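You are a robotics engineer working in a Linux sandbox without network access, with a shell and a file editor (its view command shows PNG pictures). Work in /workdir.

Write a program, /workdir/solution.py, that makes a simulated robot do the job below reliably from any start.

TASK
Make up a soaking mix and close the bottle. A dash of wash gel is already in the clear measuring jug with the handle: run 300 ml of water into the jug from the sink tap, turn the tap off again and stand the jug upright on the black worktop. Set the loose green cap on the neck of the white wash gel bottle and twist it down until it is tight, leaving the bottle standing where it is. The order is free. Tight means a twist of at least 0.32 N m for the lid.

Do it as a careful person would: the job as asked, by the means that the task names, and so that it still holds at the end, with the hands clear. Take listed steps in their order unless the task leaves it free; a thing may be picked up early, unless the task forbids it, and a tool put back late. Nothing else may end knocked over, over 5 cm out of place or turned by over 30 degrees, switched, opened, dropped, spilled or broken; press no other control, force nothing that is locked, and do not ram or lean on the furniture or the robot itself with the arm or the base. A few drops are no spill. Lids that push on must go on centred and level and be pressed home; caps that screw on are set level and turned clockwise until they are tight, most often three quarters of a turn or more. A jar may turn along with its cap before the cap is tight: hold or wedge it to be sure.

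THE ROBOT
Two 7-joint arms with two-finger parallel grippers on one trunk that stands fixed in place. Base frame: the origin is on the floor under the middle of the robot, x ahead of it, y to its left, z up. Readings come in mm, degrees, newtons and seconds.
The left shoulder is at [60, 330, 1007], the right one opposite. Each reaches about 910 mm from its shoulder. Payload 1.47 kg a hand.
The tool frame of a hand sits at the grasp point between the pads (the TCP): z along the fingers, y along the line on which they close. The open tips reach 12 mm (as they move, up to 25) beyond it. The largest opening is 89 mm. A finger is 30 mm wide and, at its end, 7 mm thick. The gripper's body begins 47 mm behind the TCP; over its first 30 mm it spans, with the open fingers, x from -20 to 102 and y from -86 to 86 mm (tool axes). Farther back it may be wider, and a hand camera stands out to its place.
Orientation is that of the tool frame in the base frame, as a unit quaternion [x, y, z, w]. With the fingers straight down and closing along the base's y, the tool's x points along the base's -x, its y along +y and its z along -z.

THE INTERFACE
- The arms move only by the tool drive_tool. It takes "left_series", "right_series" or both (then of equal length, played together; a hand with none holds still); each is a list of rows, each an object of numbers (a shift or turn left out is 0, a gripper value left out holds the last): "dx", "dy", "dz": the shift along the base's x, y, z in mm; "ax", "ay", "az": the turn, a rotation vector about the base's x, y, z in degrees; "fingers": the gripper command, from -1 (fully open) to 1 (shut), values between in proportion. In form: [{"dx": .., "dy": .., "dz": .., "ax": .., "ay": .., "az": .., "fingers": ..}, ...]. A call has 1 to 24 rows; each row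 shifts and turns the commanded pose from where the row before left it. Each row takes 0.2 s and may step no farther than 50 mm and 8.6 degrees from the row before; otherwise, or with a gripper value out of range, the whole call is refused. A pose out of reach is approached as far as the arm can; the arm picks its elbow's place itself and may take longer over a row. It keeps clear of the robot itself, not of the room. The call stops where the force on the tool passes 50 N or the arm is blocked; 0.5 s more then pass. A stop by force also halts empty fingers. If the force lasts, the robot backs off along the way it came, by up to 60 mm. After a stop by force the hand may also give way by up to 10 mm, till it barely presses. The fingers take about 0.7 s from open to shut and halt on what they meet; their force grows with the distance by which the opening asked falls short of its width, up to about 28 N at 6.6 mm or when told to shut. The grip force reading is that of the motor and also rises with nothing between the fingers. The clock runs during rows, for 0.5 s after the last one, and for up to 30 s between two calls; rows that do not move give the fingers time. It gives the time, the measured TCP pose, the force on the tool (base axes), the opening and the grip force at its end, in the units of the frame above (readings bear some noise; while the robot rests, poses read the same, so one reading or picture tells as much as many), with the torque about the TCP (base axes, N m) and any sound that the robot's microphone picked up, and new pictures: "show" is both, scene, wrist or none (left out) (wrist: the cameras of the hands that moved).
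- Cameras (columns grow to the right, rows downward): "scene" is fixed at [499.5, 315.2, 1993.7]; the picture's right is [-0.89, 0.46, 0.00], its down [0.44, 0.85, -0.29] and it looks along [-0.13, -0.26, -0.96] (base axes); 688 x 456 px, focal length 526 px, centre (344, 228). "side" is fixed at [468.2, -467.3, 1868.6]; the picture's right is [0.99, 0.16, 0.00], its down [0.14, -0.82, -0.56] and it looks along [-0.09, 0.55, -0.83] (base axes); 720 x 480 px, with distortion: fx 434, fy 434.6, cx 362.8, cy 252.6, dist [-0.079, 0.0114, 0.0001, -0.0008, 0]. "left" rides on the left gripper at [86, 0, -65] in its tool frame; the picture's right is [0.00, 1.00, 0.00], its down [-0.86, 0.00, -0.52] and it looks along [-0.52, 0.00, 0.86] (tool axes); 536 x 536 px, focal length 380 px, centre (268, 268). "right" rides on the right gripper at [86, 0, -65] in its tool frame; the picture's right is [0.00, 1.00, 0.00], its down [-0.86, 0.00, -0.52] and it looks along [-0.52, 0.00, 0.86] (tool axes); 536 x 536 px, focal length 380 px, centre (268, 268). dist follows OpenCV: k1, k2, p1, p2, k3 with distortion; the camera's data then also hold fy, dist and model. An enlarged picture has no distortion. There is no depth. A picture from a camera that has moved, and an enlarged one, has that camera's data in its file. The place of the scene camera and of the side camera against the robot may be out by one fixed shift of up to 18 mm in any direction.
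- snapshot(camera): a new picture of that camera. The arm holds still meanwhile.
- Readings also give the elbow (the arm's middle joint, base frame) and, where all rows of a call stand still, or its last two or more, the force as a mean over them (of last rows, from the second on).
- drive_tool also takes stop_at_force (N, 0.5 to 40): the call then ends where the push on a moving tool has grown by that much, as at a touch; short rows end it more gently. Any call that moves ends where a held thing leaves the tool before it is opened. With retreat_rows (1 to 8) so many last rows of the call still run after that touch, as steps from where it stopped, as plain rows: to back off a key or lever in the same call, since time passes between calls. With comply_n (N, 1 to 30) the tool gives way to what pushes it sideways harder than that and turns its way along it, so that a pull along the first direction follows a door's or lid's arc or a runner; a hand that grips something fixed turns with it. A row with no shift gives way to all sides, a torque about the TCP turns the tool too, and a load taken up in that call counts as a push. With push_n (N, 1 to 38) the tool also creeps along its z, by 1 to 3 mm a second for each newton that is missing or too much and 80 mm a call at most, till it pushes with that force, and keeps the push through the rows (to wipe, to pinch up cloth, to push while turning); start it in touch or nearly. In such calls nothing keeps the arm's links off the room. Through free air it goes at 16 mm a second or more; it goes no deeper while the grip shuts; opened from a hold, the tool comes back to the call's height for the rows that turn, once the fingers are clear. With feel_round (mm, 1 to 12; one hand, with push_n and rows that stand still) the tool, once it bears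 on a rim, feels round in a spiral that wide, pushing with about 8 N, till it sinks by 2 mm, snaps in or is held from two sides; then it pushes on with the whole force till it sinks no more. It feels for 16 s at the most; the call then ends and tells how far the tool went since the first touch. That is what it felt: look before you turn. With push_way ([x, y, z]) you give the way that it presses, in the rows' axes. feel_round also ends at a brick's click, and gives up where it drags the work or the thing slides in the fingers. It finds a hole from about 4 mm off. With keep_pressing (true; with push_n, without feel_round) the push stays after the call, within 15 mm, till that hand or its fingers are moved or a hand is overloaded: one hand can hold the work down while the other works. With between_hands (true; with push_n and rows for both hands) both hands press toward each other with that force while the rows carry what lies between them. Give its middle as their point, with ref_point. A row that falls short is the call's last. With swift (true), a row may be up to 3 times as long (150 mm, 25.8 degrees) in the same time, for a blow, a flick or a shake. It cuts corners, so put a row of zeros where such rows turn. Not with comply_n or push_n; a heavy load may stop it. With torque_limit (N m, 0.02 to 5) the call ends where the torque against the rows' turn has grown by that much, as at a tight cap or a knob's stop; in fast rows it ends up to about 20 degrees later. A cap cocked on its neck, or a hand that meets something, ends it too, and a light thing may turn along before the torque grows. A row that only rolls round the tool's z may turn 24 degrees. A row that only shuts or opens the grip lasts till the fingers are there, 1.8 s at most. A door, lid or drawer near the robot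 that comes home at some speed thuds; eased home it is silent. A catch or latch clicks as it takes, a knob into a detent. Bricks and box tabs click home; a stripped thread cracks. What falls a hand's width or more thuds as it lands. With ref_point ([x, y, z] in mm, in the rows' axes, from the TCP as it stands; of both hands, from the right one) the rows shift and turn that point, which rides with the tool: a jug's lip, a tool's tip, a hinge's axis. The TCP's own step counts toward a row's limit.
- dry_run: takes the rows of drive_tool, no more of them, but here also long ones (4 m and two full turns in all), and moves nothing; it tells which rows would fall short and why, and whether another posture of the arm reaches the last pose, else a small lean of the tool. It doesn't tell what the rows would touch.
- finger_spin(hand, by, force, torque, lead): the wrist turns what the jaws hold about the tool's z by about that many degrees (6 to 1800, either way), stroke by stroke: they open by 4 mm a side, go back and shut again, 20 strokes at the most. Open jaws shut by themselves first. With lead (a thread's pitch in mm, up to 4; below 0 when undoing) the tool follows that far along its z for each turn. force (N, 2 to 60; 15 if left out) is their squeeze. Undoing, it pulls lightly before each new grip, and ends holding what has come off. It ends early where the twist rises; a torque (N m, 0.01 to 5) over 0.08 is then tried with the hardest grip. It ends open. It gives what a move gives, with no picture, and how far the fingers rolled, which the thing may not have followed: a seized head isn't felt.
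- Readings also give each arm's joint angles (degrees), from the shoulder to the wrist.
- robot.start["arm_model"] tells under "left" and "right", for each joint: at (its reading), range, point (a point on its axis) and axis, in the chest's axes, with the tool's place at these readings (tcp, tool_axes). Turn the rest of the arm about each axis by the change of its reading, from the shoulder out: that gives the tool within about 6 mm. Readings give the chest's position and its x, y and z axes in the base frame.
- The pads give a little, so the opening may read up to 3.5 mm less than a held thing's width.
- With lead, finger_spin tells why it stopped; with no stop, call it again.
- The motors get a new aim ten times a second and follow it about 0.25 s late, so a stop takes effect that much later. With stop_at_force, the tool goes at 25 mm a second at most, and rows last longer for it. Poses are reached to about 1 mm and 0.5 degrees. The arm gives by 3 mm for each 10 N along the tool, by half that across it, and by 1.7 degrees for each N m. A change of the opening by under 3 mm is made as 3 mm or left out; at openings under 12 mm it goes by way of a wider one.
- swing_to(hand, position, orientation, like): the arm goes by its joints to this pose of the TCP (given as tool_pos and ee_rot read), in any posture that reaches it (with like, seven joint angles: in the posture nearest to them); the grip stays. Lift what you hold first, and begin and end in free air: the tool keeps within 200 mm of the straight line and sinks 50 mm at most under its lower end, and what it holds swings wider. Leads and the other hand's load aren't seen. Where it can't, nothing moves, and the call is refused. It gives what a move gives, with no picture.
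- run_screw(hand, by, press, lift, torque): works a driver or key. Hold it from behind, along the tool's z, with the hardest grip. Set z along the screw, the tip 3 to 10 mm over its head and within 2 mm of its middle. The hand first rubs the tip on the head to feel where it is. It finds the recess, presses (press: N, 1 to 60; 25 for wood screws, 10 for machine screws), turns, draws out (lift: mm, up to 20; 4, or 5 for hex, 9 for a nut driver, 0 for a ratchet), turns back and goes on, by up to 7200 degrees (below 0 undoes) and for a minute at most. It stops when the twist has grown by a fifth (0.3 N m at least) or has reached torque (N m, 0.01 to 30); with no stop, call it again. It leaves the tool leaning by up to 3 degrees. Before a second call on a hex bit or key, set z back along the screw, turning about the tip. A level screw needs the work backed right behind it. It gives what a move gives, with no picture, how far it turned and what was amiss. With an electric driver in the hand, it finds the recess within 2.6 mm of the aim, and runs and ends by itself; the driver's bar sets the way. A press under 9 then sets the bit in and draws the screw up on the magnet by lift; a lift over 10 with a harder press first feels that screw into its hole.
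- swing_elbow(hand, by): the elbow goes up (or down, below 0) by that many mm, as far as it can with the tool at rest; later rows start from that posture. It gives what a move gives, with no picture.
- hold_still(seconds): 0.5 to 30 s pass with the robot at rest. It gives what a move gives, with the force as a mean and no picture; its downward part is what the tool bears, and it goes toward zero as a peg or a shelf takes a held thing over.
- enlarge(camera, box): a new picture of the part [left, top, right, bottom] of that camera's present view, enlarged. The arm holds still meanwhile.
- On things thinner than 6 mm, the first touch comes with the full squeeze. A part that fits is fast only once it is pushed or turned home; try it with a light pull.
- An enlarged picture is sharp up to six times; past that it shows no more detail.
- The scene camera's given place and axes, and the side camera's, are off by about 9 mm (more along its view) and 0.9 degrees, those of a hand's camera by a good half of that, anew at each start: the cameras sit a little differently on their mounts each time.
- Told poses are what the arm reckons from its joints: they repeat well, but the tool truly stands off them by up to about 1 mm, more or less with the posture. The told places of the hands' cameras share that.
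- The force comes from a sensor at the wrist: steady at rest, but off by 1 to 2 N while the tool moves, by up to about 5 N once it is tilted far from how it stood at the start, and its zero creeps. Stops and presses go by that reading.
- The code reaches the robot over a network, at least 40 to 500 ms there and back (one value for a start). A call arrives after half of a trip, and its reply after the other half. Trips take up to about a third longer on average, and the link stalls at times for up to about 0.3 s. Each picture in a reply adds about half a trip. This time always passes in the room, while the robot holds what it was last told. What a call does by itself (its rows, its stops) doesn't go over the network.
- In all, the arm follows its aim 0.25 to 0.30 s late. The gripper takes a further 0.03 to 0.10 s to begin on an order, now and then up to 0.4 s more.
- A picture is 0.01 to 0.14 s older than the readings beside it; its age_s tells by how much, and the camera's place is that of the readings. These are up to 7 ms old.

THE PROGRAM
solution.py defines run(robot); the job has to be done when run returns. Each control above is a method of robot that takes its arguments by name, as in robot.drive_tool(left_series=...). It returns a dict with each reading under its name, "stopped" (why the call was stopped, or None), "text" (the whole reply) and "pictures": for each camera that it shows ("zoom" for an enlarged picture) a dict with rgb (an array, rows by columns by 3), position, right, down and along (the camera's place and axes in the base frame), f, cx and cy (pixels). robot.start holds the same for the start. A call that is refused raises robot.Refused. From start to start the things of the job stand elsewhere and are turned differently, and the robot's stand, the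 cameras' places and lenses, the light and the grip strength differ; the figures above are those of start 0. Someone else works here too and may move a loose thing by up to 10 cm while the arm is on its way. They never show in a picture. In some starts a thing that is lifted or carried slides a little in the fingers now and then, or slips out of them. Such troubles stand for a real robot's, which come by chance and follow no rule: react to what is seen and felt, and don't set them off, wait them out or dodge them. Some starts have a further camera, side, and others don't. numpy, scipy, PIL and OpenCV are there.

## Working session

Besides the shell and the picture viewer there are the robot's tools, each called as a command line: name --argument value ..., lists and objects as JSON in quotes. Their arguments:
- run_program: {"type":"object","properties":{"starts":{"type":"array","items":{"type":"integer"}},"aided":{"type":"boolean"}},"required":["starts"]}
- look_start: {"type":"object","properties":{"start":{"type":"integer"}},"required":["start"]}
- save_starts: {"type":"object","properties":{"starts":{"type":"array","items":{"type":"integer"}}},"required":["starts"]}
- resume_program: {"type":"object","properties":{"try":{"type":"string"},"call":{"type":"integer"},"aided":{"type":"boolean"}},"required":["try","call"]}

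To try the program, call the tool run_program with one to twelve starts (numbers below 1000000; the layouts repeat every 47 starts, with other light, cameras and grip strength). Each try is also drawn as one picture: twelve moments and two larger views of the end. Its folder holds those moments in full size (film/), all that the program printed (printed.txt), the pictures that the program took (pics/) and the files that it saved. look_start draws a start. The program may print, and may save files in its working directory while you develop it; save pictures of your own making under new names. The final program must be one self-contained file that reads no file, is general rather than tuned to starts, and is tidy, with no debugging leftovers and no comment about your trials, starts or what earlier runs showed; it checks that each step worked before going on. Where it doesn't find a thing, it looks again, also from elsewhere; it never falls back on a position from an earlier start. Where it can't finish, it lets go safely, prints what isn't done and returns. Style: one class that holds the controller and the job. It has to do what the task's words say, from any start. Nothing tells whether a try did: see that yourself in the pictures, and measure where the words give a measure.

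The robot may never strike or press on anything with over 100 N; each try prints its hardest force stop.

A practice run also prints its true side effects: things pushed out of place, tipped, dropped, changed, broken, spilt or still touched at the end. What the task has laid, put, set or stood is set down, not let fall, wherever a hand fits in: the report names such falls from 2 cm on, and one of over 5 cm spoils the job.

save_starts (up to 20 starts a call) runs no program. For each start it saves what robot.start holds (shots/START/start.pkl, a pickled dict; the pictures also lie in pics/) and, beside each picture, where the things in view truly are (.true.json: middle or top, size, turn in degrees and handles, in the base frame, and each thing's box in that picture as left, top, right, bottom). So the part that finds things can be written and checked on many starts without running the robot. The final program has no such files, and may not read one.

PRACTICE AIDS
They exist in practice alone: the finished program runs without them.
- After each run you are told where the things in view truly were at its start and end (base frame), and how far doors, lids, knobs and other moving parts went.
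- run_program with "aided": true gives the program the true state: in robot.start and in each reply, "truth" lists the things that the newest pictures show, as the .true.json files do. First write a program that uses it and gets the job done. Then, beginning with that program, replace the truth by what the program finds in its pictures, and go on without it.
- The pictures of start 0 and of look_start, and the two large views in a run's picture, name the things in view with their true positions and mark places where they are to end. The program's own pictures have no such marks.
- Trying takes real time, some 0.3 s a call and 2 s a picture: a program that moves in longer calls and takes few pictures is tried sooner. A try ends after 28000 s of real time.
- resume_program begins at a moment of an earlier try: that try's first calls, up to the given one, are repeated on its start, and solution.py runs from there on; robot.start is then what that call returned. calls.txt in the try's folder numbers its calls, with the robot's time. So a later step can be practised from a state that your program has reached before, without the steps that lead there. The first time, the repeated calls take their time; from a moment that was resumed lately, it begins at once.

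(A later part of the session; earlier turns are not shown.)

```bash
cd /workdir && sed -n 420,900p solution.py
```

```text
    def reading(self, hand, name):
        return np.array(self.state[f"{hand}_{name}"], float)

    def pose(self, hand):
        return self.reading(hand, "tool_pos"), Rotation.from_quat(self.reading(hand, "ee_rot")).as_matrix()

    def posture(self, hand):
        return self.pose(hand), self.reading(hand, "joint angles")

    def gap(self, hand):
        return float(self.reading(hand, "finger_gap"))

    def rest(self, seconds=0.5):
        self.state = self.robot.hold_still(seconds=seconds)

    @staticmethod
    def row(shift=(0, 0, 0), rotation=(0, 0, 0)):
        return dict(zip(("dx", "dy", "dz", "ax", "ay", "az"), map(float, (*shift, *rotation))))

    def drive(self, hand, rows, **options):
        """Plays rows of any number. Returns why they were stopped, or None."""
        for first in range(0, len(rows), 24):
            self.state = self.robot.drive_tool(**{f"{hand}_series": rows[first:first + 24]}, **options)
            if self.state["stopped"]:
                break
        return self.state["stopped"]

    def follow(self, hand, poses, **options):
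        """Goes through these poses. Returns why it was stopped, or None."""
        poses = [self.pose(hand)] + poses
        rows = [self.row(p1 - p0, turn_between(a0, a1)) for (p0, a0), (p1, a1) in zip(poses, poses[1:])]
        return self.drive(hand, rows, **options)

    def move(self, hand, pose, step=15.0, **options):
        """Goes straight to a pose. Returns why it was stopped, or None."""
        return self.follow(hand, glide(self.pose(hand), pose, step=step), **options)

    def settle(self, hand, pose, within):
        """Trims the tool's place. Each move lands with some scatter, so only a part of the miss is taken up."""
        for _ in range(5):
            miss = pose[0] - self.pose(hand)[0]
            if np.linalg.norm(miss) < within:
                return
            self.drive(hand, [self.row(miss - unit(miss) * min(np.linalg.norm(miss) / 2, 0.6))])

    def reach_for(self, hand, pose, what):
        """Takes the open fingers straight to a pose at a thing, feeling for anything in the way."""
        start = self.pose(hand)[0]
        stopped = self.move(hand, pose, 5.0, stop_at_force=6.0)
        self.note_way_out(hand, self.gap(hand), start - self.pose(hand)[0])
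        if stopped or np.linalg.norm(self.pose(hand)[0] - pose[0]) > 5:
            raise RuntimeError(f"the {hand} hand did not get to the {what}")
        self.settle(hand, pose, 1.0)

    def grasp(self, hand, what, narrowest, widest):
        self.set_fingers(hand, 0)
        if not narrowest < self.gap(hand) < widest:
            raise RuntimeError(f"the fingers did not close on the {what}")

    def note_way_out(self, hand, gap, shift):
        self.ways_out[hand] = gap, shift @ self.pose(hand)[1]

    def withdraw(self, hand):
        """Opens a hand that is at a thing, and draws it out."""
        if hand in self.ways_out:
            gap, shift = self.ways_out.pop(hand)
            self.set_fingers(hand, gap)
            self.move(hand, shifted(self.pose(hand), self.pose(hand)[1] @ shift))

    def swivel(self, hand, centre, rotation, step, **options):
        """Turns the tool about a point, in one call. Returns why it was stopped, or None."""
        n = min(24, int(np.linalg.norm(rotation) / step) + 1)
        return self.drive(hand, [self.row(rotation=rotation / n)] * n,
                          ref_point=(centre - self.pose(hand)[0]).tolist(), **options)

    def set_fingers(self, hand, gap):
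        self.drive(hand, [dict(fingers=float(np.clip(1 - 2 * gap / OPEN, -1, 1)))])

    # ---- Kinematics and planning

    def forward(self, hand, joints):
        """The tool's place and axes, and each joint's point and axis, at these joint angles."""
        arm = self.arms[hand]
        rotation, shift, points, axes = np.eye(3), np.zeros(3), [], []
        for point, axis, angle in zip(arm["points"], arm["axes"], joints - arm["at"]):
            points.append(rotation @ point + shift)
            axes.append(rotation @ axis)
            rotation = rotation @ turn(axis * angle)
            shift = points[-1] - rotation @ point
        return rotation @ arm["tcp"] + shift, rotation @ arm["tool"], np.array(points), np.array(axes)

    def inverse(self, hand, pose, joints, bend):
        """Joint angles close to these that reach the pose with a bent elbow and clear of the stops, or None."""
        low, high = self.arms[hand]["limits"] + [[8], [-8]]
        low[3] = bend
        low, high, start = np.minimum(low, joints), np.maximum(high, joints), joints
        for _ in range(15):
            place, tool, points, axes = self.forward(hand, joints)
            miss = np.r_[(pose[0] - place) / 300, cv2.Rodrigues(pose[1] @ tool.T)[0].ravel()]
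            if np.abs(miss).max() < 2e-3:
                return joints if np.abs(joints - start).max() < 35 else None
            jacobian = np.r_[np.cross(axes, place - points).T / 300, axes.T]
            step = np.degrees(jacobian.T @ np.linalg.solve(jacobian @ jacobian.T + 5e-4 * np.eye(6), miss))
            joints = np.clip(joints + step * min(1, 20 / np.abs(step).max()), low, high)
        return None

    def shoulder(self, hand):
        return self.arms[hand]["points"][1]

    def body(self, hand, pose, joints, balls):
        """The balls of the hand at this pose in the base frame, with those of forearm and elbow if joints are given."""
        balls = np.c_[pose[0] + balls[:, :3] @ pose[1].T, balls[:, 3]]
        if joints is None:
            return balls
        _, _, points, axes = self.forward(hand, joints)
        forearm = points[3] - points[4]
        along, outward = unit(axes[4] * (axes[4] @ forearm)), 1 if hand == LEFT else -1
        centres = points[4] + FOREARM[:, :4] @ (along, forearm, outward * axes[5], outward * axes[3])
        return np.r_[balls, np.c_[centres, FOREARM[:, 4]]]

    def clearance(self, hand, balls, skip=()):
        """The least distance from these balls to the room, the other arm and the things not named in `skip`."""
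        points, other = balls[:, :3], LEFT if hand == RIGHT else RIGHT
        rods = [(b[:3], b[:3], b[3]) for b in self.body(other, *self.posture(other), hand_balls(self.gap(other)))]
        rods += [(self.shoulder(h) - 300 * UP, self.shoulder(h), 75) for h in (LEFT, RIGHT)]
        gaps, before_worktop = [], 0
        drums = {JUG: [(JUG_RADIUS + 2, JUG_TOP)], CUP: [(CUP_RADIUS, CUP_TOP)],
                 CAP: [(CAP_RADIUS, WORKTOP + CAP_HEIGHT)],
                 BOTTLE: [(BOTTLE_RADIUS, BOTTLE_SHOULDER + 15), (CAP_RADIUS + 3, NECK_TOP + 6)]}
        drums = [(self.places[name], *size) for name in drums if name in self.places and name not in skip
                 for size in drums[name]]
        for name, shape in ((JUG, JUG_HANDLE), (TAP, TAP_RODS)):
            if name in self.places:
                rods += [(*placed((a, b), self.places[name]), radius) for a, b, radius in shape]
        if TAP in self.places:
            x, y, z = ((points - placed((0, 0, 0), self.places[TAP])) @ turn(UP * self.places[TAP][2])).T
            gaps += [BACK_WALL - x, y - SIDE_WALL, np.maximum(SHELF_FRONT - x, SHELF_BOTTOM - z)]
            drums.append((placed(SOAP_DISH, self.places[TAP]), SOAP_RADIUS, SOAP_DISH[2]))
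            before_worktop = np.maximum(WORKTOP_FRONT - x, 0)
        if WORKTOP not in skip:
            gaps.append(np.hypot(before_worktop, np.maximum(points[:, 2] - WORKTOP, 0)))
        for place, radius, top in drums:
            beside = np.linalg.norm(points[:, :2] - place[:2], axis=1) - radius
            gaps.append(np.hypot(np.maximum(beside, 0), np.maximum(points[:, 2] - top, 0)))
        starts, ends, radii = map(np.array, zip(*rods))
        offsets, spans = points[:, None] - starts, ends - starts
        along = np.clip(np.sum(offsets * spans, 2) / np.maximum(np.sum(spans ** 2, 1), 1), 0, 1)
        gaps.append(np.min(np.linalg.norm(offsets - along[..., None] * spans, axis=2) - radii, 1))
        return np.min(np.min(gaps, 0) - balls[:, 3])

    def trace(self, hand, posture, poses, balls, skip=(), bend=PLANNED_BEND):
        """The posture at the end of these poses and the clearance along them; None and -inf if out of reach."""
        joints, bodies = posture[1], []
        for pose in poses:
            joints = self.inverse(hand, pose, joints, bend)
            if joints is None:
                return None, -np.inf
            bodies.append(self.body(hand, pose, joints, balls))
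        return (poses[-1], joints), self.clearance(hand, np.concatenate(bodies), skip)

    def straight(self, hand, posture, goal, balls, skip=()):
        """The posture after a straight move, or None if that move is not free."""
        if posture is None:
            return None
        end, room = self.trace(hand, posture, glide(posture[0], goal, step=20.0), balls, skip)
        return end if room > 6 else None

    def within_reach(self, hand, pose):
        """The pose, drawn toward the shoulder as far as it takes to keep the elbow bent."""
        arm = backed(pose, WRIST_BEHIND)[0] - self.shoulder(hand)
        x, y, z = arm @ pose[1]
        return shifted(pose, -unit(arm) * max(np.hypot(np.hypot(x, y) - WRIST_BESIDE, z) - WRIST_REACH, 0))

    def route(self, hand, posture, goal, balls, detours=DETOURS, bend=PLANNED_BEND):
        """The poses of a free way to the goal, direct or over the things, and the posture there; or two Nones."""
        best = None, None
        if posture is None or self.clearance(hand, self.body(hand, goal, None, balls)) < 0:
            return best
        ends = min(self.clearance(hand, self.body(hand, *end, balls)) for end in (posture, (goal, None)))
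        most_room = min(6, ends - 2)
        for long_way, height in itertools.product((False, True), detours):
            start, end = [shifted(pose, UP * max(height - pose[0][2], 0)) for pose in (posture[0], goal)]
            poses = glide(start, end, long_way)
            if height:
                poses = glide(posture[0], start) + poses + glide(end, goal)
                poses = thinned([posture[0]] + [self.within_reach(hand, pose) for pose in poses] + [goal])
            there, room = self.trace(hand, posture, poses, balls, bend=bend)
            if room > most_room:
                best, most_room = (poses, there), room
            if most_room > min(35, ends - 2) and best[0]:
                break
        return best

    def loaded(self, hand):
        """The balls in the tool frame that cover a hand and, if it holds that, the jug."""
        balls = hand_balls(self.gap(hand))
        return np.r_[balls, jug_balls(*self.held[1:])] if hand == LEFT and self.held and self.held[0] == JUG else balls

    def travel(self, hand, goal, detours=DETOURS):
        """Takes the hand, with what it carries, along a free way to the goal. If it is stopped, it goes back."""
        balls = self.loaded(hand)
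        poses = (self.route(hand, self.posture(hand), goal, balls, detours)[0]
                 or self.route(hand, self.posture(hand), goal, balls, detours, LEAST_BEND)[0])
        if poses is None:
            raise RuntimeError(f"the {hand} hand finds no free way")
        back = poses[::-1] + [self.pose(hand)]
        stopped = self.follow(hand, poses)
        self.check_held()
        if stopped or np.linalg.norm(self.pose(hand)[0] - goal[0]) > 10:
            nearest = np.argmin([rows_apart(self.pose(hand), pose) for pose in back])
            self.follow(hand, thinned([self.pose(hand)] + back[nearest:]))
            raise RuntimeError(f"the {hand} hand did not arrive: {stopped}")

    # ---- Looking

    def picture(self, hand):
        """A picture from the resting hand's camera, with the tool's pose."""
        self.rest()
        return self.robot.snapshot(camera=hand)["pictures"][hand], self.pose(hand)

    def view(self, hand, picture, pose):
        eye, axes = self.mounts[hand]
        return dict(picture, **develop(picture["rgb"]), eye=pose[0] + pose[1] @ eye, axes=pose[1] @ axes)

    def calibrate(self, hand, pictures):
        """Finds how a camera sits on its hand from the outline of the open fingers in the mean of its pictures."""
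        picture, (place, tool) = pictures[-1]
        eye = (np.array(picture["position"]) - place) @ tool
        axes = tool.T @ np.array([picture[axis] for axis in ("right", "down", "along")]).T
        view = dict(picture, **develop(np.mean([p["rgb"] for p, _ in pictures], 0)), eye=eye, axes=axes)
        outline = segments(np.r_[FINGER_EDGES[:, ::-1], FINGER_EDGES * (1, -1, 1)] - eye, 1.0)
        (origin, rotation), share = align(view, [(outline, "grey", less_inside)], (eye, np.eye(3)),
                                          (5, 5, 5, 0.6, 0.6, 0.6), (45, 30, 15, 6, 3, 3))
        if share < 0.45:
            raise RuntimeError(f"the {hand} camera does not show the fingers")
        self.mounts[hand] = eye + rotation.T @ (eye - origin), rotation.T @ axes

    def look_round(self, hand, viewpoints):
        """The views from these viewpoints, or from where the hand is if it does not get to one. The first round of a
        hand also calibrates its camera."""
        pictures = []
        if hand not in self.mounts:
            self.set_fingers(hand, OPEN)
            pictures.append(self.picture(hand))
        for viewpoint in viewpoints:
            with contextlib.suppress(RuntimeError):
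                self.travel(hand, looking(*viewpoint), DETOURS[1:] + DETOURS[:1])
            pictures.append(self.picture(hand))
        if hand not in self.mounts:
            self.calibrate(hand, pictures)
        return [self.view(hand, *picture) for picture in pictures[-len(viewpoints):]]

    def find_sink(self):
        """Finds the sink unit, and with it the tap, from two views that agree."""
        found = []
        for viewpoints in SINK_VIEWS:
            found += [locate(view, TAP) for view in self.look_round(RIGHT, viewpoints)]
            for a, b in itertools.combinations([place for place, share in found if share > 0.3], 2):
                if np.linalg.norm(a - b) < 10:
                    self.places[TAP] = (a + b) / 2
                    return
        raise RuntimeError("the sink is not to be seen")

    def survey(self, *needed):
        """Finds the loose things on the worktop anew, and whether the cap is on the bottle."""
        sightings = {name: [] for name in (JUG, CUP, CAP, BOTTLE, CAPPED)}
        for viewpoints in WORKTOP_VIEWS:
            for view, name in itertools.product(self.look_round(LEFT, viewpoints), sightings):
                place, share = locate(view, name)
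                if share > (JUG_SHARE if name == JUG else SURE_SHARE):
                    sightings[name].append((share, place, view))
            best = {name: max(seen, key=lambda sighting: sighting[0], default=(0, None))
                    for name, seen in sightings.items()}
            self.cap_is_on = best[CAPPED][0] > best[BOTTLE][0] and not self.held
            if self.cap_is_on:
                best[BOTTLE] = best[CAPPED]
            standing = {JUG, CUP, BOTTLE} if self.cap_is_on else {JUG, CUP, BOTTLE, CAP}
            if self.held:
                standing.remove(self.held[0])
            if all(best[name][0] > SURE_SHARE for name in standing):
                break
        places = {name: best[name][1] for name in standing if best[name][0]}
        if JUG in places:
            places[JUG][2] = handle_azimuth([view for _, _, view in sightings[JUG]], places[JUG])
        self.places = {TAP: self.places[TAP], **places}
        for name in standing.intersection(needed) - set(places):
            raise RuntimeError(f"the {name} is not to be seen")

    def confirm(self, name, within=12.0):
        """Measures a thing's place from close by with the left camera. Returns the view."""
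        view, known = self.view(LEFT, *self.picture(LEFT)), self.places[name]
        place, share = locate(view, CAPPED if name == BOTTLE and self.cap_is_on else name, known)
        if share < 0.4 or np.linalg.norm(place[:2] - known[:2]) > within:
            raise RuntimeError(f"the {name} is no longer where it was seen")
        self.places[name] = np.r_[place[:2], known[2]]
        return view

    def held_pose(self, height):
        """The pose of the held thing's own point at this height, if it still sits in the fingers as it was taken."""
        _, place, grip = self.held
        tcp, axes = self.pose(LEFT)
        rotation = axes @ grip[1].T
        return tcp + rotation @ (placed((0, 0, height), place) - grip[0]), rotation @ turn(UP * azimuth(grip[1][:, 0]))

    def jug_slide(self):
        """How far the rim of the held jug is seen to have moved in the fingers."""
        self.check_held()
        view, expected = self.view(LEFT, *self.picture(LEFT)), self.held_pose(JUG_TOP - 1)
        marks = [(circle(JUG_RADIUS + 1, 0, 96), "grey", bright_line)]
        (centre, _), share = align(view, marks, expected, (2, 1, 5, 1, 2, 0), (40, 25, 12, 6))
        return np.linalg.norm(centre - expected[0]) if share > 0.08 else np.inf

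    def surface_rise(self, view, level):
        """How far above this level the surface in the held jug is seen; 0 if it does not show."""
        centre, radius = self.held_pose(level)[0], surface_radius(level)
        marks = [(circle(radius, 0, 120), "red", less_inside)]
        (seen, _), share = align(view, marks, (centre, np.eye(3)), (5, 5, 15, 0, 0, 0), (20, 10, 4, 3))
        ray_slope = radius / (view["eye"][2] - seen[2])
        return (seen[2] - centre[2]) * ray_slope / (ray_slope + JUG_SLOPE) if share > 0.45 else 0.0

    def note_slide(self, rise):
        """Records that the held thing sits this much higher in the fingers."""
        name, place, grip = self.held
        self.held = name, place, shifted(grip, -rise * UP)

    def cap_in_hand(self, view):
        """The centre of the held cap's underside in the tool frame, or None. Its height shows only roughly, and a
        little too low, so the view corrects that only after a clear slide."""
        for leeway in (5, 0.5):
            foot, axes = self.held_pose(WORKTOP)
            outline = marks_of(CAP, (view["eye"] - foot) @ axes + UP * WORKTOP)[0][0] - np.r_[UP * WORKTOP, 0, 0, 0]
            marks = [(outline[np.abs(outline[:, 1]) < 16.5], "green", more_inside)]
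            (seen, _), share = align(view, marks, (foot, axes), (4, 0.5, leeway, 0, 1, 0), (40, 25, 12, 5, 3, 3))
            if share < 0.3 or np.linalg.norm(seen - foot) > 13:
                return None
            rise = seen[2] - foot[2] + 1
            if abs(rise) > 3:
                self.note_slide(rise)
        return (seen - self.pose(LEFT)[0]) @ self.pose(LEFT)[1]

    # ---- Taking up and setting down

    def take_up(self, name, grip, narrowest, widest):
        self.reach_for(LEFT, grip, name)
        self.grasp(LEFT, name, narrowest, widest)
        self.held, self.carrier = (name, self.places.pop(name), self.pose(LEFT)), LEFT
        del self.ways_out[LEFT]

    def check_held(self):
        if self.held and self.gap(self.carrier) < 2:
            name, self.held = self.held[0], None
            raise RuntimeError(f"the {name} has slipped from the fingers")

    @staticmethod
    def carried(place, grip, goal, twist):
        """The pose in which a hand that took a thing from `place` by `grip` has it turned, and its frame at `goal`."""
        origin = pose_of(place)[0]
        return shifted(swivelled(grip, origin, UP * twist), goal - origin)

    def plan_stand(self, release):
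        """A free place for the held thing and the pose that has it there. The jug keeps off the ways to the bottle, and
        what is to be taken up again stays within easy reach."""
        (name, place, grip), hand, stands = self.held, self.carrier, []
        others = [self.places[other][:2] for other in (JUG, BOTTLE, CAP, CUP) if other in self.places]
        if name == JUG and BOTTLE in self.places:
            for start in (self.shoulder(RIGHT), self.places.get(CAP, self.places[BOTTLE])):
                others += list(np.linspace(start[:2], self.places[BOTTLE][:2], 12))
        reach = np.inf if name == JUG and self.water_is_done() else EASY_REACH
        for spot in placed(STANDS[hand], self.places[TAP]):
            room = min([np.linalg.norm(spot[:2] - other) for other in others], default=np.inf)
            way, away = (np.linalg.norm((spot - start)[:2]) for start in (self.pose(hand)[0], self.shoulder(LEFT)))
            stands.append((way / 10 - min(room, 170) + 3 * max(away - reach, 0), tuple(spot)))
        for (_, spot), aside in itertools.product(sorted(stands)[:60], (0, -40, 40)):
            twist = azimuth(spot - self.shoulder(hand)) + aside - azimuth(grip[1][:, 0])
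            down = self.carried(place, grip, np.array(spot), twist)
            above = self.route(hand, self.posture(hand), shifted(down, CARRY_HEIGHT * UP), self.loaded(hand))[1]
            there = self.straight(hand, above, down, self.loaded(hand), [WORKTOP])
            if self.straight(hand, there, shifted(down, 65 * UP), hand_balls(release), [WORKTOP]):
                return np.r_[spot[:2], place[2] + twist], down
        raise RuntimeError(f"there is no free place for the {name}")

    def set_down(self):
        """Stands what is carried, if anything, on a free part of the worktop."""
        if not self.held:
            return
        name, hand, release = self.held[0], self.carrier, self.gap(self.carrier) + 22
        place, down = self.plan_stand(release)
        self.travel(hand, shifted(down, CARRY_HEIGHT * UP))
        if not self.move(hand, shifted(down, -14 * UP), 2.0, stop_at_force=3.0):
            raise RuntimeError(f"the {name} was not felt to meet the worktop")
        self.check_held()
        self.places[name], self.held = place, None
        self.note_way_out(hand, release, 65 * UP)
        self.withdraw(hand)

    # ---- The water

    def at_sink(self, point):
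        return placed(point, self.places[TAP])

    def rim_grip(self, side, facing, tilt, rise=0.0):
        """The pose that pinches the jug's rim at the azimuth `side`, square to its sloping wall, or one on the way up
        from there. A flatter hand takes less of the rim, and rises backward."""
        flat = tilt - FILLING_TILT
        rim = placed((0, 0, JUG_TOP - 10 + flat / 3), self.places[JUG]) + heading(side) * (JUG_RADIUS - 3 - flat / 7)
        return (rim + heading(facing) * (flat / 7 - 2 - rise * flat / 32) + UP * rise,
                turn(heading(side + 90) * np.degrees(JUG_SLOPE)) @ leaning(facing, tilt))

    def rim_grips(self, tilt):
        """The side and facing of each free grip on the jug, the best first, and the posture that has it lifted."""
        fingers, grips = hand_balls(JUG_APPROACH), []
        to_spout = azimuth(self.at_sink(SPOUT) - self.shoulder(LEFT))
        for aside, way in itertools.product(range(-180, 180, 12), (-90, 90)):
            side, facing = to_spout + aside + way, to_spout + aside
            grip = self.rim_grip(side, facing, tilt)
            room = self.clearance(LEFT, self.body(LEFT, grip, None, fingers), [JUG])
            if room > 10 and np.linalg.norm(self.within_reach(LEFT, grip)[0] - grip[0]) < 20:
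                grips.append((abs(aside) / 10 + (way > 0) * 8 - min(room, 30), side, facing))
        for _, side, facing in sorted(grips):
            there = self.route(LEFT, self.posture(LEFT), self.rim_grip(side, facing, tilt, 65), fingers)[1]
            for rise in (0, CARRY_HEIGHT):
                there = self.straight(LEFT, there, self.rim_grip(side, facing, tilt, rise), fingers, [JUG])
            if there:
                yield side, facing, there

    def under_spout(self, place, grip, side, facing, twist):
        """The poses that hold the jug, turned by `twist`, in front of the spout and under it."""
        goal = np.r_[self.at_sink(SPOUT)[:2], CARRY_HEIGHT] - 14 * heading(facing + twist) + 5 * heading(side + twist)
        under = self.carried(place, grip, goal, twist)
        return shifted(under, -110 * heading(facing + twist)), under

    def plan_jug(self):
        """Side and facing of a grip on the jug and the turn with which it can be held under the spout, or None."""
        place, to_spout = self.places[JUG], azimuth(self.at_sink(SPOUT) - self.shoulder(LEFT))
        for side, facing, lifted in self.rim_grips(FILLING_TILT):
            grip = self.rim_grip(side, facing, FILLING_TILT)
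            loaded = np.r_[hand_balls(9), jug_balls(place, grip)]
            for twist in to_spout - facing + np.array([0, -15, 15, -30]):
                before, under = self.under_spout(place, grip, side, facing, twist)
                del self.places[JUG]
                there = self.straight(LEFT, self.route(LEFT, lifted, before, loaded)[1], under, loaded)
                self.places[JUG] = place
                if there:
                    return side, facing, twist
        return None

    def take_jug(self, side, facing, tilt):
        self.set_fingers(LEFT, JUG_APPROACH)
        self.travel(LEFT, self.rim_grip(side, facing, tilt, 65))
        self.confirm(JUG)
        grip, lifted = (self.rim_grip(side, facing, tilt, rise) for rise in (0, CARRY_HEIGHT))
        self.take_up(JUG, grip, *JUG_WIDTHS)
        self.move(LEFT, shifted(self.pose(LEFT), lifted[0] - grip[0]))
        self.check_jug_held()

    def check_jug_held(self):
        if self.jug_slide() > 7:
            raise RuntimeError("the jug has moved in the fingers")

    def fetch_jug(self):
        """Stands the jug where it is easier to take; if need be with a flatter hand, which reaches farther."""
        for tilt in JUG_TILTS:
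            for side, facing, _ in self.rim_grips(tilt):
                self.take_jug(side, facing, tilt)
                self.set_down()
                self.survey(JUG)
                return
        raise RuntimeError("the left hand finds no grip on the jug")

    def lever_grip(self):
        """The pose of the right hand with one finger above the shut lever and one below it."""
        return self.at_sink(LEVER_GRIP), turn(UP * self.places[TAP][2]) @ LEVER_GRIP_AXES

    def work_lever(self, lifts):
        """Turns the gripped lever about its pivot by these angles, a row for each."""
        grip, axis = self.pose(RIGHT), heading(self.places[TAP][2] + 90)
        stopped = self.drive(RIGHT, [self.row(rotation=axis * lift) for lift in lifts],
                             ref_point=(self.at_sink(LEVER_PIVOT) - grip[0]).tolist())
        if stopped:
            self.move(RIGHT, grip)
```

```bash
cd /workdir && sed -n 900,1340p solution.py; python -c "
import random
random.seed(20261229)
s=[];l=set()
while len(s)<24:
    n=random.randrange(10000,999999)
    if n%47 in l or n%47==31: continue
    s.append(n);l.add(n%47)
print(s,[n%47 for n in s])"
```

```text
            self.move(RIGHT, grip)
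            raise RuntimeError(f"the lever was stopped: {stopped}")

    def gauge(self, zeroing=False):
        """Finds the amount of still water roughly by the weight that the left hand bears, and exactly by the level that
        its camera sees. Zeroing sets both measures to the amount that is known. Returns the gain."""
        view, before = self.view(LEFT, *self.picture(LEFT)), self.water
        self.check_held()
        weight = -self.reading(LEFT, "mean force")[2] / WATER_WEIGHT
        if zeroing:
            self.level_bias = self.surface_rise(view, level_of(self.water))
        else:
            level = level_of(weight - self.tare)
            self.water = water_at(level + self.surface_rise(view, level + self.level_bias))
        self.tare = weight - self.water
        return self.water - before

    def water_is_done(self):
        return self.tap_is_shut and self.water > WATER - WATER_TOLERANCE

    def run_water(self):
        """Fills the jug dose by dose. One call opens and shuts the tap, so that its time is exact, and each dose tells
        the flow for the next. At the end the jug must gain no more with the hand off the lever."""
        self.gauge(zeroing=True)
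        self.grasp(RIGHT, "lever", 24, 46)
        self.tap_is_shut = False
        self.work_lever([-LEVER_PRESS])
        lift, flow = LEVER_PRESS + LEVER_LIFT, 2 * LEVER_LIFT
        while self.water < WATER - WATER_TOLERANCE / 2 and lift < 25:
            wait = int(np.clip((WATER - self.water) / flow / ROW_TIME - 1.2, 0, 18))
            self.work_lever([lift / 3] * 3 + [0] * wait + [-lift / 3] * 3)
            self.rest(FOAM_TIME)
            gain = self.gauge()
            if wait > 8 or gain < 2:
                flow = max(gain, 0) / (wait + 1.5) / ROW_TIME
            if flow < 8:
                lift, flow = lift + 2, flow + 8
        self.withdraw(RIGHT)
        self.rest(FOAM_TIME)
        self.tap_is_shut = self.gauge() < 3
        if not self.water_is_done():
            raise RuntimeError("too little water gets into the jug" if self.tap_is_shut else "the tap still runs")

    def fill_jug(self):
        """Holds the jug under the spout with the left hand while the right one works the tap, then stands it down."""
        self.set_down()
        self.survey(JUG)
        if self.water_is_done():
            return
        self.set_fingers(RIGHT, 62)
        self.travel(RIGHT, backed(self.lever_grip(), 70))
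        self.reach_for(RIGHT, self.lever_grip(), "lever")
        plan = self.plan_jug()
        if plan is None:
            self.fetch_jug()
            plan = self.plan_jug()
        if plan is None:
            raise RuntimeError("no grip on the jug takes it to the spout")
        self.take_jug(*plan[:2], FILLING_TILT)
        before, under = self.under_spout(*self.held[1:], *plan)
        self.travel(LEFT, before)
        self.check_jug_held()
        try:
            self.move(LEFT, under)
            self.run_water()
        finally:
            self.withdraw(RIGHT)
            self.move(LEFT, before)
        self.set_down()
        self.confirm(JUG, 35.0)

    # ---- Setting the cap on

    @staticmethod
    def cap_grip(foot, facing, tilt):
        """The pose that holds a cap whose underside is centred at `foot`, the fingers ending just short of that."""
        axes, inset = leaning(facing, tilt), min(tilt / 3, 8.0)
        rise = 2.5 + (16 - inset) * np.sin(np.radians(tilt))
        return foot + rise * UP - axes @ (-inset, 0, tip_depth(2 * CAP_RADIUS)), axes

    def neck(self, depth=0.0):
        return placed((0, 0, NECK_TOP - depth), self.places[BOTTLE])

    def over_neck(self, facing, tilt):
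        """The pose from which the left camera sees the bottle's neck past a held cap."""
        return self.cap_grip(self.neck() + 32 * UP - 50 * heading(facing), facing, tilt)

    def plan_neck(self, posture, tilts, strokes):
        """The facing and tilt in which the left hand gets to the neck, and the stroke that it can turn there."""
        outward, fingers = azimuth(self.neck() - self.shoulder(LEFT)), hand_balls(CAP_RELEASE)
        for tilt, stroke, aside in itertools.product(tilts, strokes, (0, 40, -40, 80, -80)):
            facing = outward + aside + stroke / 2
            first, last = (self.cap_grip(self.neck(CAP_OVERLAP), f, tilt) for f in (facing, facing - stroke))
            there = self.route(LEFT, posture, self.over_neck(facing, tilt), fingers)[1]
            for pose in (shifted(first, 40 * UP), first, last, shifted(last, 40 * UP)):
                there = self.straight(LEFT, there, pose, fingers, [BOTTLE])
            if there:
                return facing, tilt, stroke
        return None

    def plan_cap(self):
        """The facing and tilt of a grip on the loose cap that also serves on the neck, and the facing there."""
        foot, fingers = placed((0, 0, WORKTOP), self.places[CAP]), hand_balls(CAP_APPROACH)
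        outward = azimuth(foot - self.shoulder(LEFT))
        tilts = [tilt for tilt in CAP_TILTS if self.plan_neck(self.posture(LEFT), [tilt], [0])]
        for least_room, tilt, aside in itertools.product((20, 8), tilts, sorted(range(-165, 181, 15), key=abs)):
            grip = self.cap_grip(foot, outward + aside, tilt)
            if self.clearance(LEFT, self.body(LEFT, grip, None, fingers), [CAP, WORKTOP]) < least_room:
                continue
            above = self.route(LEFT, self.posture(LEFT), backed(grip, 60), fingers)[1]
            at_neck = self.straight(LEFT, above, grip, fingers, [CAP, WORKTOP]) and self.plan_neck(above, [tilt], [0])
            if at_neck:
                return outward + aside, tilt, at_neck[0]
        raise RuntimeError("no grip on the cap takes it to the bottle")

    def take_cap(self, facing, tilt):
        self.set_fingers(LEFT, CAP_APPROACH)
        self.travel(LEFT, backed(self.cap_grip(placed((0, 0, WORKTOP), self.places[CAP]), facing, tilt), 60))
        self.confirm(CAP)
        self.take_up(CAP, self.cap_grip(placed((0, 0, WORKTOP), self.places[CAP]), facing, tilt), *CAP_WIDTHS)
        self.move(LEFT, backed(self.pose(LEFT), 60))
        self.check_held()

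    def turn_cap_over(self, tilt):
        """Passes the held cap to the right hand, which faces the left one and so stands it down the other way up."""
        giving, taking = (swivelled(self.cap_grip(HANDOVER - UP * CAP_HEIGHT / 2, roll, lean), HANDOVER, (way, 0, 0))
                          for roll, lean, way in zip(HANDOVER_ROLLS, (tilt, 0), (-90, 90)))
        self.park(LEFT)
        self.set_fingers(RIGHT, CAP_APPROACH)
        self.travel(RIGHT, backed(taking, 90))
        self.travel(LEFT, giving)
        self.settle(LEFT, giving, 1.0)
        self.reach_for(RIGHT, taking, CAP)
        self.grasp(RIGHT, CAP, *CAP_WIDTHS)
        self.held, self.carrier = (CAP, np.zeros(3), self.cap_grip(WORKTOP * UP, 0, 0)), RIGHT
        del self.ways_out[RIGHT]
        self.note_way_out(LEFT, CAP_APPROACH, (0, 90, 0))
        self.withdraw(LEFT)
        self.park(LEFT)
        self.clear_hands()

    def feel_for_neck(self, on_rim, facing):
        """Lowers the cap again and again, each time where the neck most likely is, for as long as it meets the rim at
        the level that is expected. Returns how far below that level it last touched."""
        grid = np.mgrid[-4:4.1:0.25, -4:4.1:0.25].reshape(2, -1).T
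        offsets, chances = grid @ heading(facing + np.array([0, 90])), np.exp(-grid ** 2 @ (0.25, 0.5))
        for _ in range(12):
            aim = shifted(on_rim, offsets[chances.argmax()])
            self.settle(LEFT, shifted(aim, 4 * UP), 0.6)
            self.move(LEFT, shifted(aim, -(CAP_OVERLAP + 8) * UP), 1.1, stop_at_force=2.0)
            self.check_held()
            touch = self.pose(LEFT)[0] - on_rim[0]
            if abs(touch[2]) > 2:
                break
            chances *= 1 - 0.9 * np.exp(-np.sum((offsets - touch)[:, :2] ** 2, 1) / 1.3)
            self.move(LEFT, shifted(self.pose(LEFT), 4 * UP))
        return -touch[2]

    def set_cap_on(self):
        """Takes the loose cap, sets it over the neck and lets go. A touch at an odd level tells that the cap slid in
        the fingers; if it keeps meeting the rim wherever it is lowered, it is upside down."""
        taking, tilt, facing = self.plan_cap()
        self.take_cap(taking, tilt)
        searches = 0
        for _ in range(5):
            self.travel(LEFT, self.over_neck(facing, tilt))
            foot, axes = self.cap_in_hand(self.confirm(BOTTLE)), leaning(facing, tilt)
            if foot is None:
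                break
            on_rim = self.neck() - axes @ foot, axes
            way = glide(self.pose(LEFT), shifted(on_rim, 20 * UP), step=15.0)
            if self.follow(LEFT, way + [shifted(on_rim, z * UP) for z in (15, 11, 8, 6, 4, 4)], stop_at_force=3.0):
                self.check_held()
                sunk = on_rim[0][2] - self.pose(LEFT)[0][2]
            else:
                sunk = self.feel_for_neck(on_rim, facing)
            if -3 < sunk - CAP_OVERLAP < 6:
                self.held, self.cap_is_on, self.cap_turn = None, True, 0.0
                self.note_way_out(LEFT, CAP_RELEASE, 40 * UP)
                self.withdraw(LEFT)
                return
            self.move(LEFT, shifted(on_rim, 28 * UP), 5.0)
            self.note_slide(np.clip(sunk, -8, 8))
            searches += abs(sunk) <= 2
            if searches == 2:
                self.turn_cap_over(tilt)
                break
        self.set_down()
        raise RuntimeError("the cap did not go over the neck")

    # ---- Screwing the cap down

    def plan_strokes(self):
        for strokes in ((100, 70, 45), (22,)):
            plan = self.plan_neck(self.posture(LEFT), CAP_TILTS, strokes)
            if plan:
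                return plan
        raise RuntimeError("the left hand cannot turn at the bottle's neck")

    def bottle_grip(self, facing, tilt, short):
        return self.neck(NECK_TOP - BOTTLE_SHOULDER + 18) - short * heading(facing), leaning(facing, tilt)

    def plan_bottle(self):
        """The facing, tilt and shortfall of a grip on the bottle's body that the right hand gets to, or None."""
        outward, fingers, grips = azimuth(self.neck() - self.shoulder(RIGHT)), hand_balls(OPEN), []
        for aside, tilt, short in itertools.product(range(-90, 91, 6), (90, 84), (3, 11)):
            grip = self.bottle_grip(outward + aside, tilt, short)
            bodies = [self.body(RIGHT, backed(grip, back), None, fingers) for back in (0, 35, 70)]
            room = self.clearance(RIGHT, np.concatenate(bodies), [BOTTLE])
            barred = any(np.linalg.norm(backed(grip, WRIST_BEHIND)[0] - wrist) < 100 for wrist in self.barred)
            if room > 12 and not barred and np.linalg.norm(grip[0] - self.shoulder(RIGHT)) < 910:
                grips.append((abs(aside) / 10 + (90 - tilt + short) / 2 - min(room, 30), outward + aside, tilt, short))
        parked = looking(*PARKING[RIGHT])
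        for _, *choice in sorted(grips)[:40]:
            grip = self.bottle_grip(*choice)
            there = self.route(RIGHT, self.posture(RIGHT), backed(grip, 70), fingers)[1]
            if self.straight(RIGHT, there, grip, fingers, [BOTTLE]) and self.route(RIGHT, there, parked, fingers)[0]:
                return choice
        return None

    def hold_bottle(self):
        """Takes the standing bottle by its body with the right hand. Returns False if it is out of reach."""
        choice = self.plan_bottle()
        if choice is None:
            return False
        self.barred.append(backed(self.bottle_grip(*choice), WRIST_BEHIND)[0])
        self.set_fingers(RIGHT, OPEN)
        self.travel(RIGHT, backed(self.bottle_grip(*choice), 70))
        self.confirm(BOTTLE)
        self.reach_for(RIGHT, self.bottle_grip(*choice), BOTTLE)
        self.barred.pop()
        self.set_fingers(RIGHT, 2 * BOTTLE_RADIUS + 6)
        self.grasp(RIGHT, BOTTLE, 2 * BOTTLE_RADIUS - 6, 2 * BOTTLE_RADIUS + 6)
        return True

    def look_at_cap(self):
        """Takes the left hand over the bottle and measures that. Returns the facing, tilt and stroke to turn with."""
        self.set_fingers(LEFT, CAP_RELEASE)
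        facing, tilt, stroke = self.plan_strokes()
        self.travel(LEFT, self.over_neck(facing, tilt))
        self.confirm(BOTTLE)
        return facing, tilt, stroke

    def reach_for_cap(self, facing, tilt):
        grip = self.cap_grip(self.neck(CAP_OVERLAP + 1), facing, tilt)
        self.move(LEFT, shifted(grip, 40 * UP))
        self.reach_for(LEFT, grip, CAP)

    def grip_cap(self, facing, tilt):
        """Takes the fingers round the cap on the neck to this facing, and grips it. Returns the torque's zero there."""
        self.set_fingers(LEFT, CAP_RELEASE)
        self.swivel(LEFT, self.neck(), UP * wrap(facing - azimuth(self.pose(LEFT)[1][:, 0])), 8.0)
        self.settle(LEFT, self.cap_grip(self.neck(CAP_OVERLAP + 1), facing, tilt), 1.0)
        self.rest()
        slack = self.wrench()[1]
        self.grasp(LEFT, CAP, *CAP_WIDTHS)
        return slack

    def wrench(self):
        """The force on the left tool, and the torque that resists its clockwise turn about the bottle's axis. After a
        rest, the torque is rid of the noise that the force reading adds to it."""
        force = self.reading(LEFT, "wrist_force")
        mean = np.array(self.state.get("left_mean force", force))
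        place, axes = self.pose(LEFT)
        shares = np.cross(place - self.neck(), mean) + np.cross(axes @ SENSOR_PLACE, mean - force)
        return mean, (self.reading(LEFT, "wrist_torque") + shares / 1000)[2]

    def run_cap_down(self, facing, tilt, stroke, push, limit, total):
        """Turns the cap clockwise under a push, stroke by stroke, till it has made the total turn or the torque stops
        it twice in one place. Returns whether it was stopped."""
        left, was_stopped = 0.0, False
        while self.cap_turn < total - 10:
            if left < 15:
                self.grip_cap(facing, tilt)
                left = min(stroke, total - self.cap_turn)
            start = azimuth(self.pose(LEFT)[1][:, 0])
            self.drive(LEFT, [self.row(-UP * push * GIVE / 2)] * 2)
            stopped = self.swivel(LEFT, self.neck(), -UP * left, 4.5, torque_limit=limit)
            step = wrap(start - azimuth(self.pose(LEFT)[1][:, 0]))
            if stopped and was_stopped and step < 14:
                return True
            if not stopped:
                self.drive(LEFT, [self.row(UP * push * GIVE)])
            self.cap_turn, left, was_stopped = self.cap_turn + step, left - step, stopped
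        return False

    def tighten_gripped(self, facing, tilt, stroke):
        """Screws down the cap of the held bottle, at last in small steps. Returns the twist that it took."""
        if not self.run_cap_down(facing, tilt, stroke, 4.0, 0.12, self.cap_turn + 540):
            raise RuntimeError("the cap does not meet its seat")
        slack = twist = self.grip_cap(facing, tilt)
        for _ in range(12):
            self.swivel(LEFT, self.neck(), -UP * 3.5, 4.0)
            self.rest()
            twist = self.wrench()[1]
            if twist - slack > 1.4 * TIGHT:
                break
        self.set_fingers(LEFT, CAP_RELEASE)
        self.rest()
        return twist - self.wrench()[1]

    def palm_pose(self, facing, tilt):
        """The pose that has the palm's edge just over the middle of the cap."""
        axes = leaning(facing, tilt)
        return self.neck(NECK_TOP - CAPPED_TOP - 5) - axes @ PALM_EDGE, axes

    def plan_palm(self):
        """The facing and tilt from which the open hand can turn with its palm's edge on the cap, and its stroke."""
        outward, fingers = azimuth(self.neck() - self.shoulder(LEFT)), hand_balls(OPEN)
        for (tilt, stroke), aside in itertools.product(PALM_STROKES, (0, 30, -30, 60, -60)):
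            facing = outward + aside + stroke / 2
            first, last = self.palm_pose(facing, tilt), self.palm_pose(facing - stroke, tilt)
            there = self.route(LEFT, self.posture(LEFT), backed(first, 75), fingers)[1]
            for pose in (first, last, backed(last, 75)):
                there = self.straight(LEFT, there, pose, fingers, [BOTTLE])
            if there:
                return facing, tilt, stroke
        raise RuntimeError("the palm does not get onto the cap")

    def palm_edge(self):
        place, axes = self.pose(LEFT)
        return place + axes @ PALM_EDGE

    def palm_stroke(self, stroke):
        """Presses the palm straight down on the cap and turns it in steps, three of them on its seat. Where the arm
        gives too far to keep up the whole push at rest, each step dips to it, against the way that the arm gives. The
        worktop's hold grows with the push, and so does the twist that a slipping bottle passes on to the cap. Returns
        the twists of the steps on the seat. The torque's zero changes as the hand turns, so it is read at the end."""
        self.rest()
        force, _ = bias, slack = self.wrench()
        aim, slant, seated = self.palm_edge(), None, []
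        for _ in range(60):
            push, given = force - bias, self.palm_edge() - aim
            deeper = min((PALM_PUSH - push[2]) * GIVE * 0.85, MOST_GIVE - given[2], 12)
            shift = np.r_[push[:2] * 0.2, -deeper]
            rows = [self.row(shift / 2)] * 2
            turning = deeper < 2 and push[2] > PALM_PUSH / 2 and np.hypot(*push[:2]) < 3
            if turning:
                slant = given / given[2] if slant is None else slant
                dip = slant * max(given[2] * (PALM_PUSH / push[2] - 1) - deeper, 0) / 2
                rows += [self.row(-dip)] * 2 + [self.row(rotation=-(PALM_STEP - 1) / 3 * UP)] * 3
                rows += [self.row(dip, -0.5 * UP)] * 2
            stopped = self.drive(LEFT, rows, ref_point=(self.pose(LEFT)[1] @ PALM_EDGE).tolist())
            force, torque = self.wrench()
            aim = self.palm_edge() - UP * (force - bias) * GIVE if stopped else aim + shift
            stroke -= PALM_STEP * turning
            if turning and not stopped and (seated or torque - slack > TIGHT / 2):
                seated.append((torque, max(PALM_PUSH / (force - bias)[2], 1)))
            if stroke <= 0 or len(seated) == 3:
                break
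        self.drive(LEFT, [self.row(UP * (self.palm_edge()[2] - aim[2] + 8) / 4)] * 4)
        self.rest()
        slack = self.wrench()[1]
        return [(torque - slack) * scale for torque, scale in seated if torque - slack > TIGHT / 3]

    def tighten_pressed(self, facing, tilt, stroke):
        """Screws down the cap of a bottle that the worktop holds under the hand's push. If the bottle has gone along
        by much, it is turned back with no push. Returns the twist that the cap took."""
        self.run_cap_down(facing, tilt, stroke, 12.0, 0.09, FREE_TURN)
        self.withdraw(LEFT)
        self.cap_turn, twists = FREE_TURN, []
        for _ in range(10):
            self.set_fingers(LEFT, OPEN)
            facing, tilt, stroke = self.plan_palm()
            self.travel(LEFT, backed(self.palm_pose(facing, tilt), 75))
            self.confirm(BOTTLE)
            self.reach_for(LEFT, self.palm_pose(facing, tilt), BOTTLE)
            twists += self.palm_stroke(stroke)
            self.withdraw(LEFT)
            if len(twists) > 6 or max(twists, default=0.0) > TIGHT * (1.15 if len(twists) > 2 else 1.25):
                break
        if len(twists) > 3:
            facing, tilt, stroke = self.look_at_cap()
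            self.reach_for_cap(facing, tilt)
            self.grip_cap(facing - stroke, tilt)
            self.swivel(LEFT, self.neck(), UP * min(PALM_STEP * (len(twists) - 1), stroke), 4.5)
        return max(twists, default=0.0)

    def close_bottle(self):
        """Sets the cap on and screws it tight, with the bottle in the right hand where that reaches it."""
        self.survey(BOTTLE, CAP)
        self.set_down()
        if not self.cap_is_on:
            self.set_cap_on()
        facing, tilt, stroke = self.look_at_cap()
        bottle_is_held = self.hold_bottle()
        if bottle_is_held:
            facing, tilt, stroke = self.look_at_cap()
        self.reach_for_cap(facing, tilt)
        twist = (self.tighten_gripped if bottle_is_held else self.tighten_pressed)(facing, tilt, stroke)
        self.tightness = max(self.tightness, twist)
        self.withdraw(LEFT)
        self.withdraw(RIGHT)
        self.confirm(BOTTLE)
        if self.tightness < (TIGHT if bottle_is_held else TIGHT / 2):
            raise RuntimeError(f"the cap took a twist of only {twist:.2f} N m")

    # ---- The job

    def attempt(self, step, attempts=ATTEMPTS):
        """Runs a step till it works, freeing the hands after each failure. Returns whether it worked."""
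        for _ in range(attempts):
            try:
                step()
                return True
            except (RuntimeError, self.robot.Refused) as trouble:
                print(f"{step.__name__}: {trouble}")
                self.withdraw(RIGHT)
                self.withdraw(LEFT)
                with contextlib.suppress(RuntimeError):
                    self.park(RIGHT)
        return False

    def park(self, hand):
        self.travel(hand, looking(*PARKING[hand]))

    def clear_hands(self):
        self.set_down()
        self.park(self.carrier)
        self.park(RIGHT if self.carrier == LEFT else LEFT)

    def run(self):
        undone = ["the water", "the cap"]
        if self.attempt(self.find_sink):
            for part, step in zip(undone.copy(), (self.fill_jug, self.close_bottle)):
                if self.attempt(step):
                    undone.remove(part)
                self.attempt(self.clear_hands, 2)
        print(f"Water in the jug: {self.water:.0f} ml. Twist on the cap: {self.tightness:.2f} N m.")
        if not self.tap_is_shut:
            undone.append("shutting the tap")
        if 0 < self.tightness < TIGHT:
            undone.append("the full twist")
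        if undone:
            print("Not done:", ", ".join(undone))


def run(robot):
    SoakingMix(robot).run()
[723484, 704203, 849371, 246602, 975522, 386157, 205825, 506402, 208737, 723492, 676707, 602220, 137894, 42091, 559588, 196689, 611312, 66449, 839180, 493345, 199284, 715752, 848201, 453005] [13, 2, 34, 40, 37, 5, 12, 24, 10, 21, 1, 9, 43, 26, 6, 41, 30, 38, 42, 33, 4, 36, 39, 19]
```

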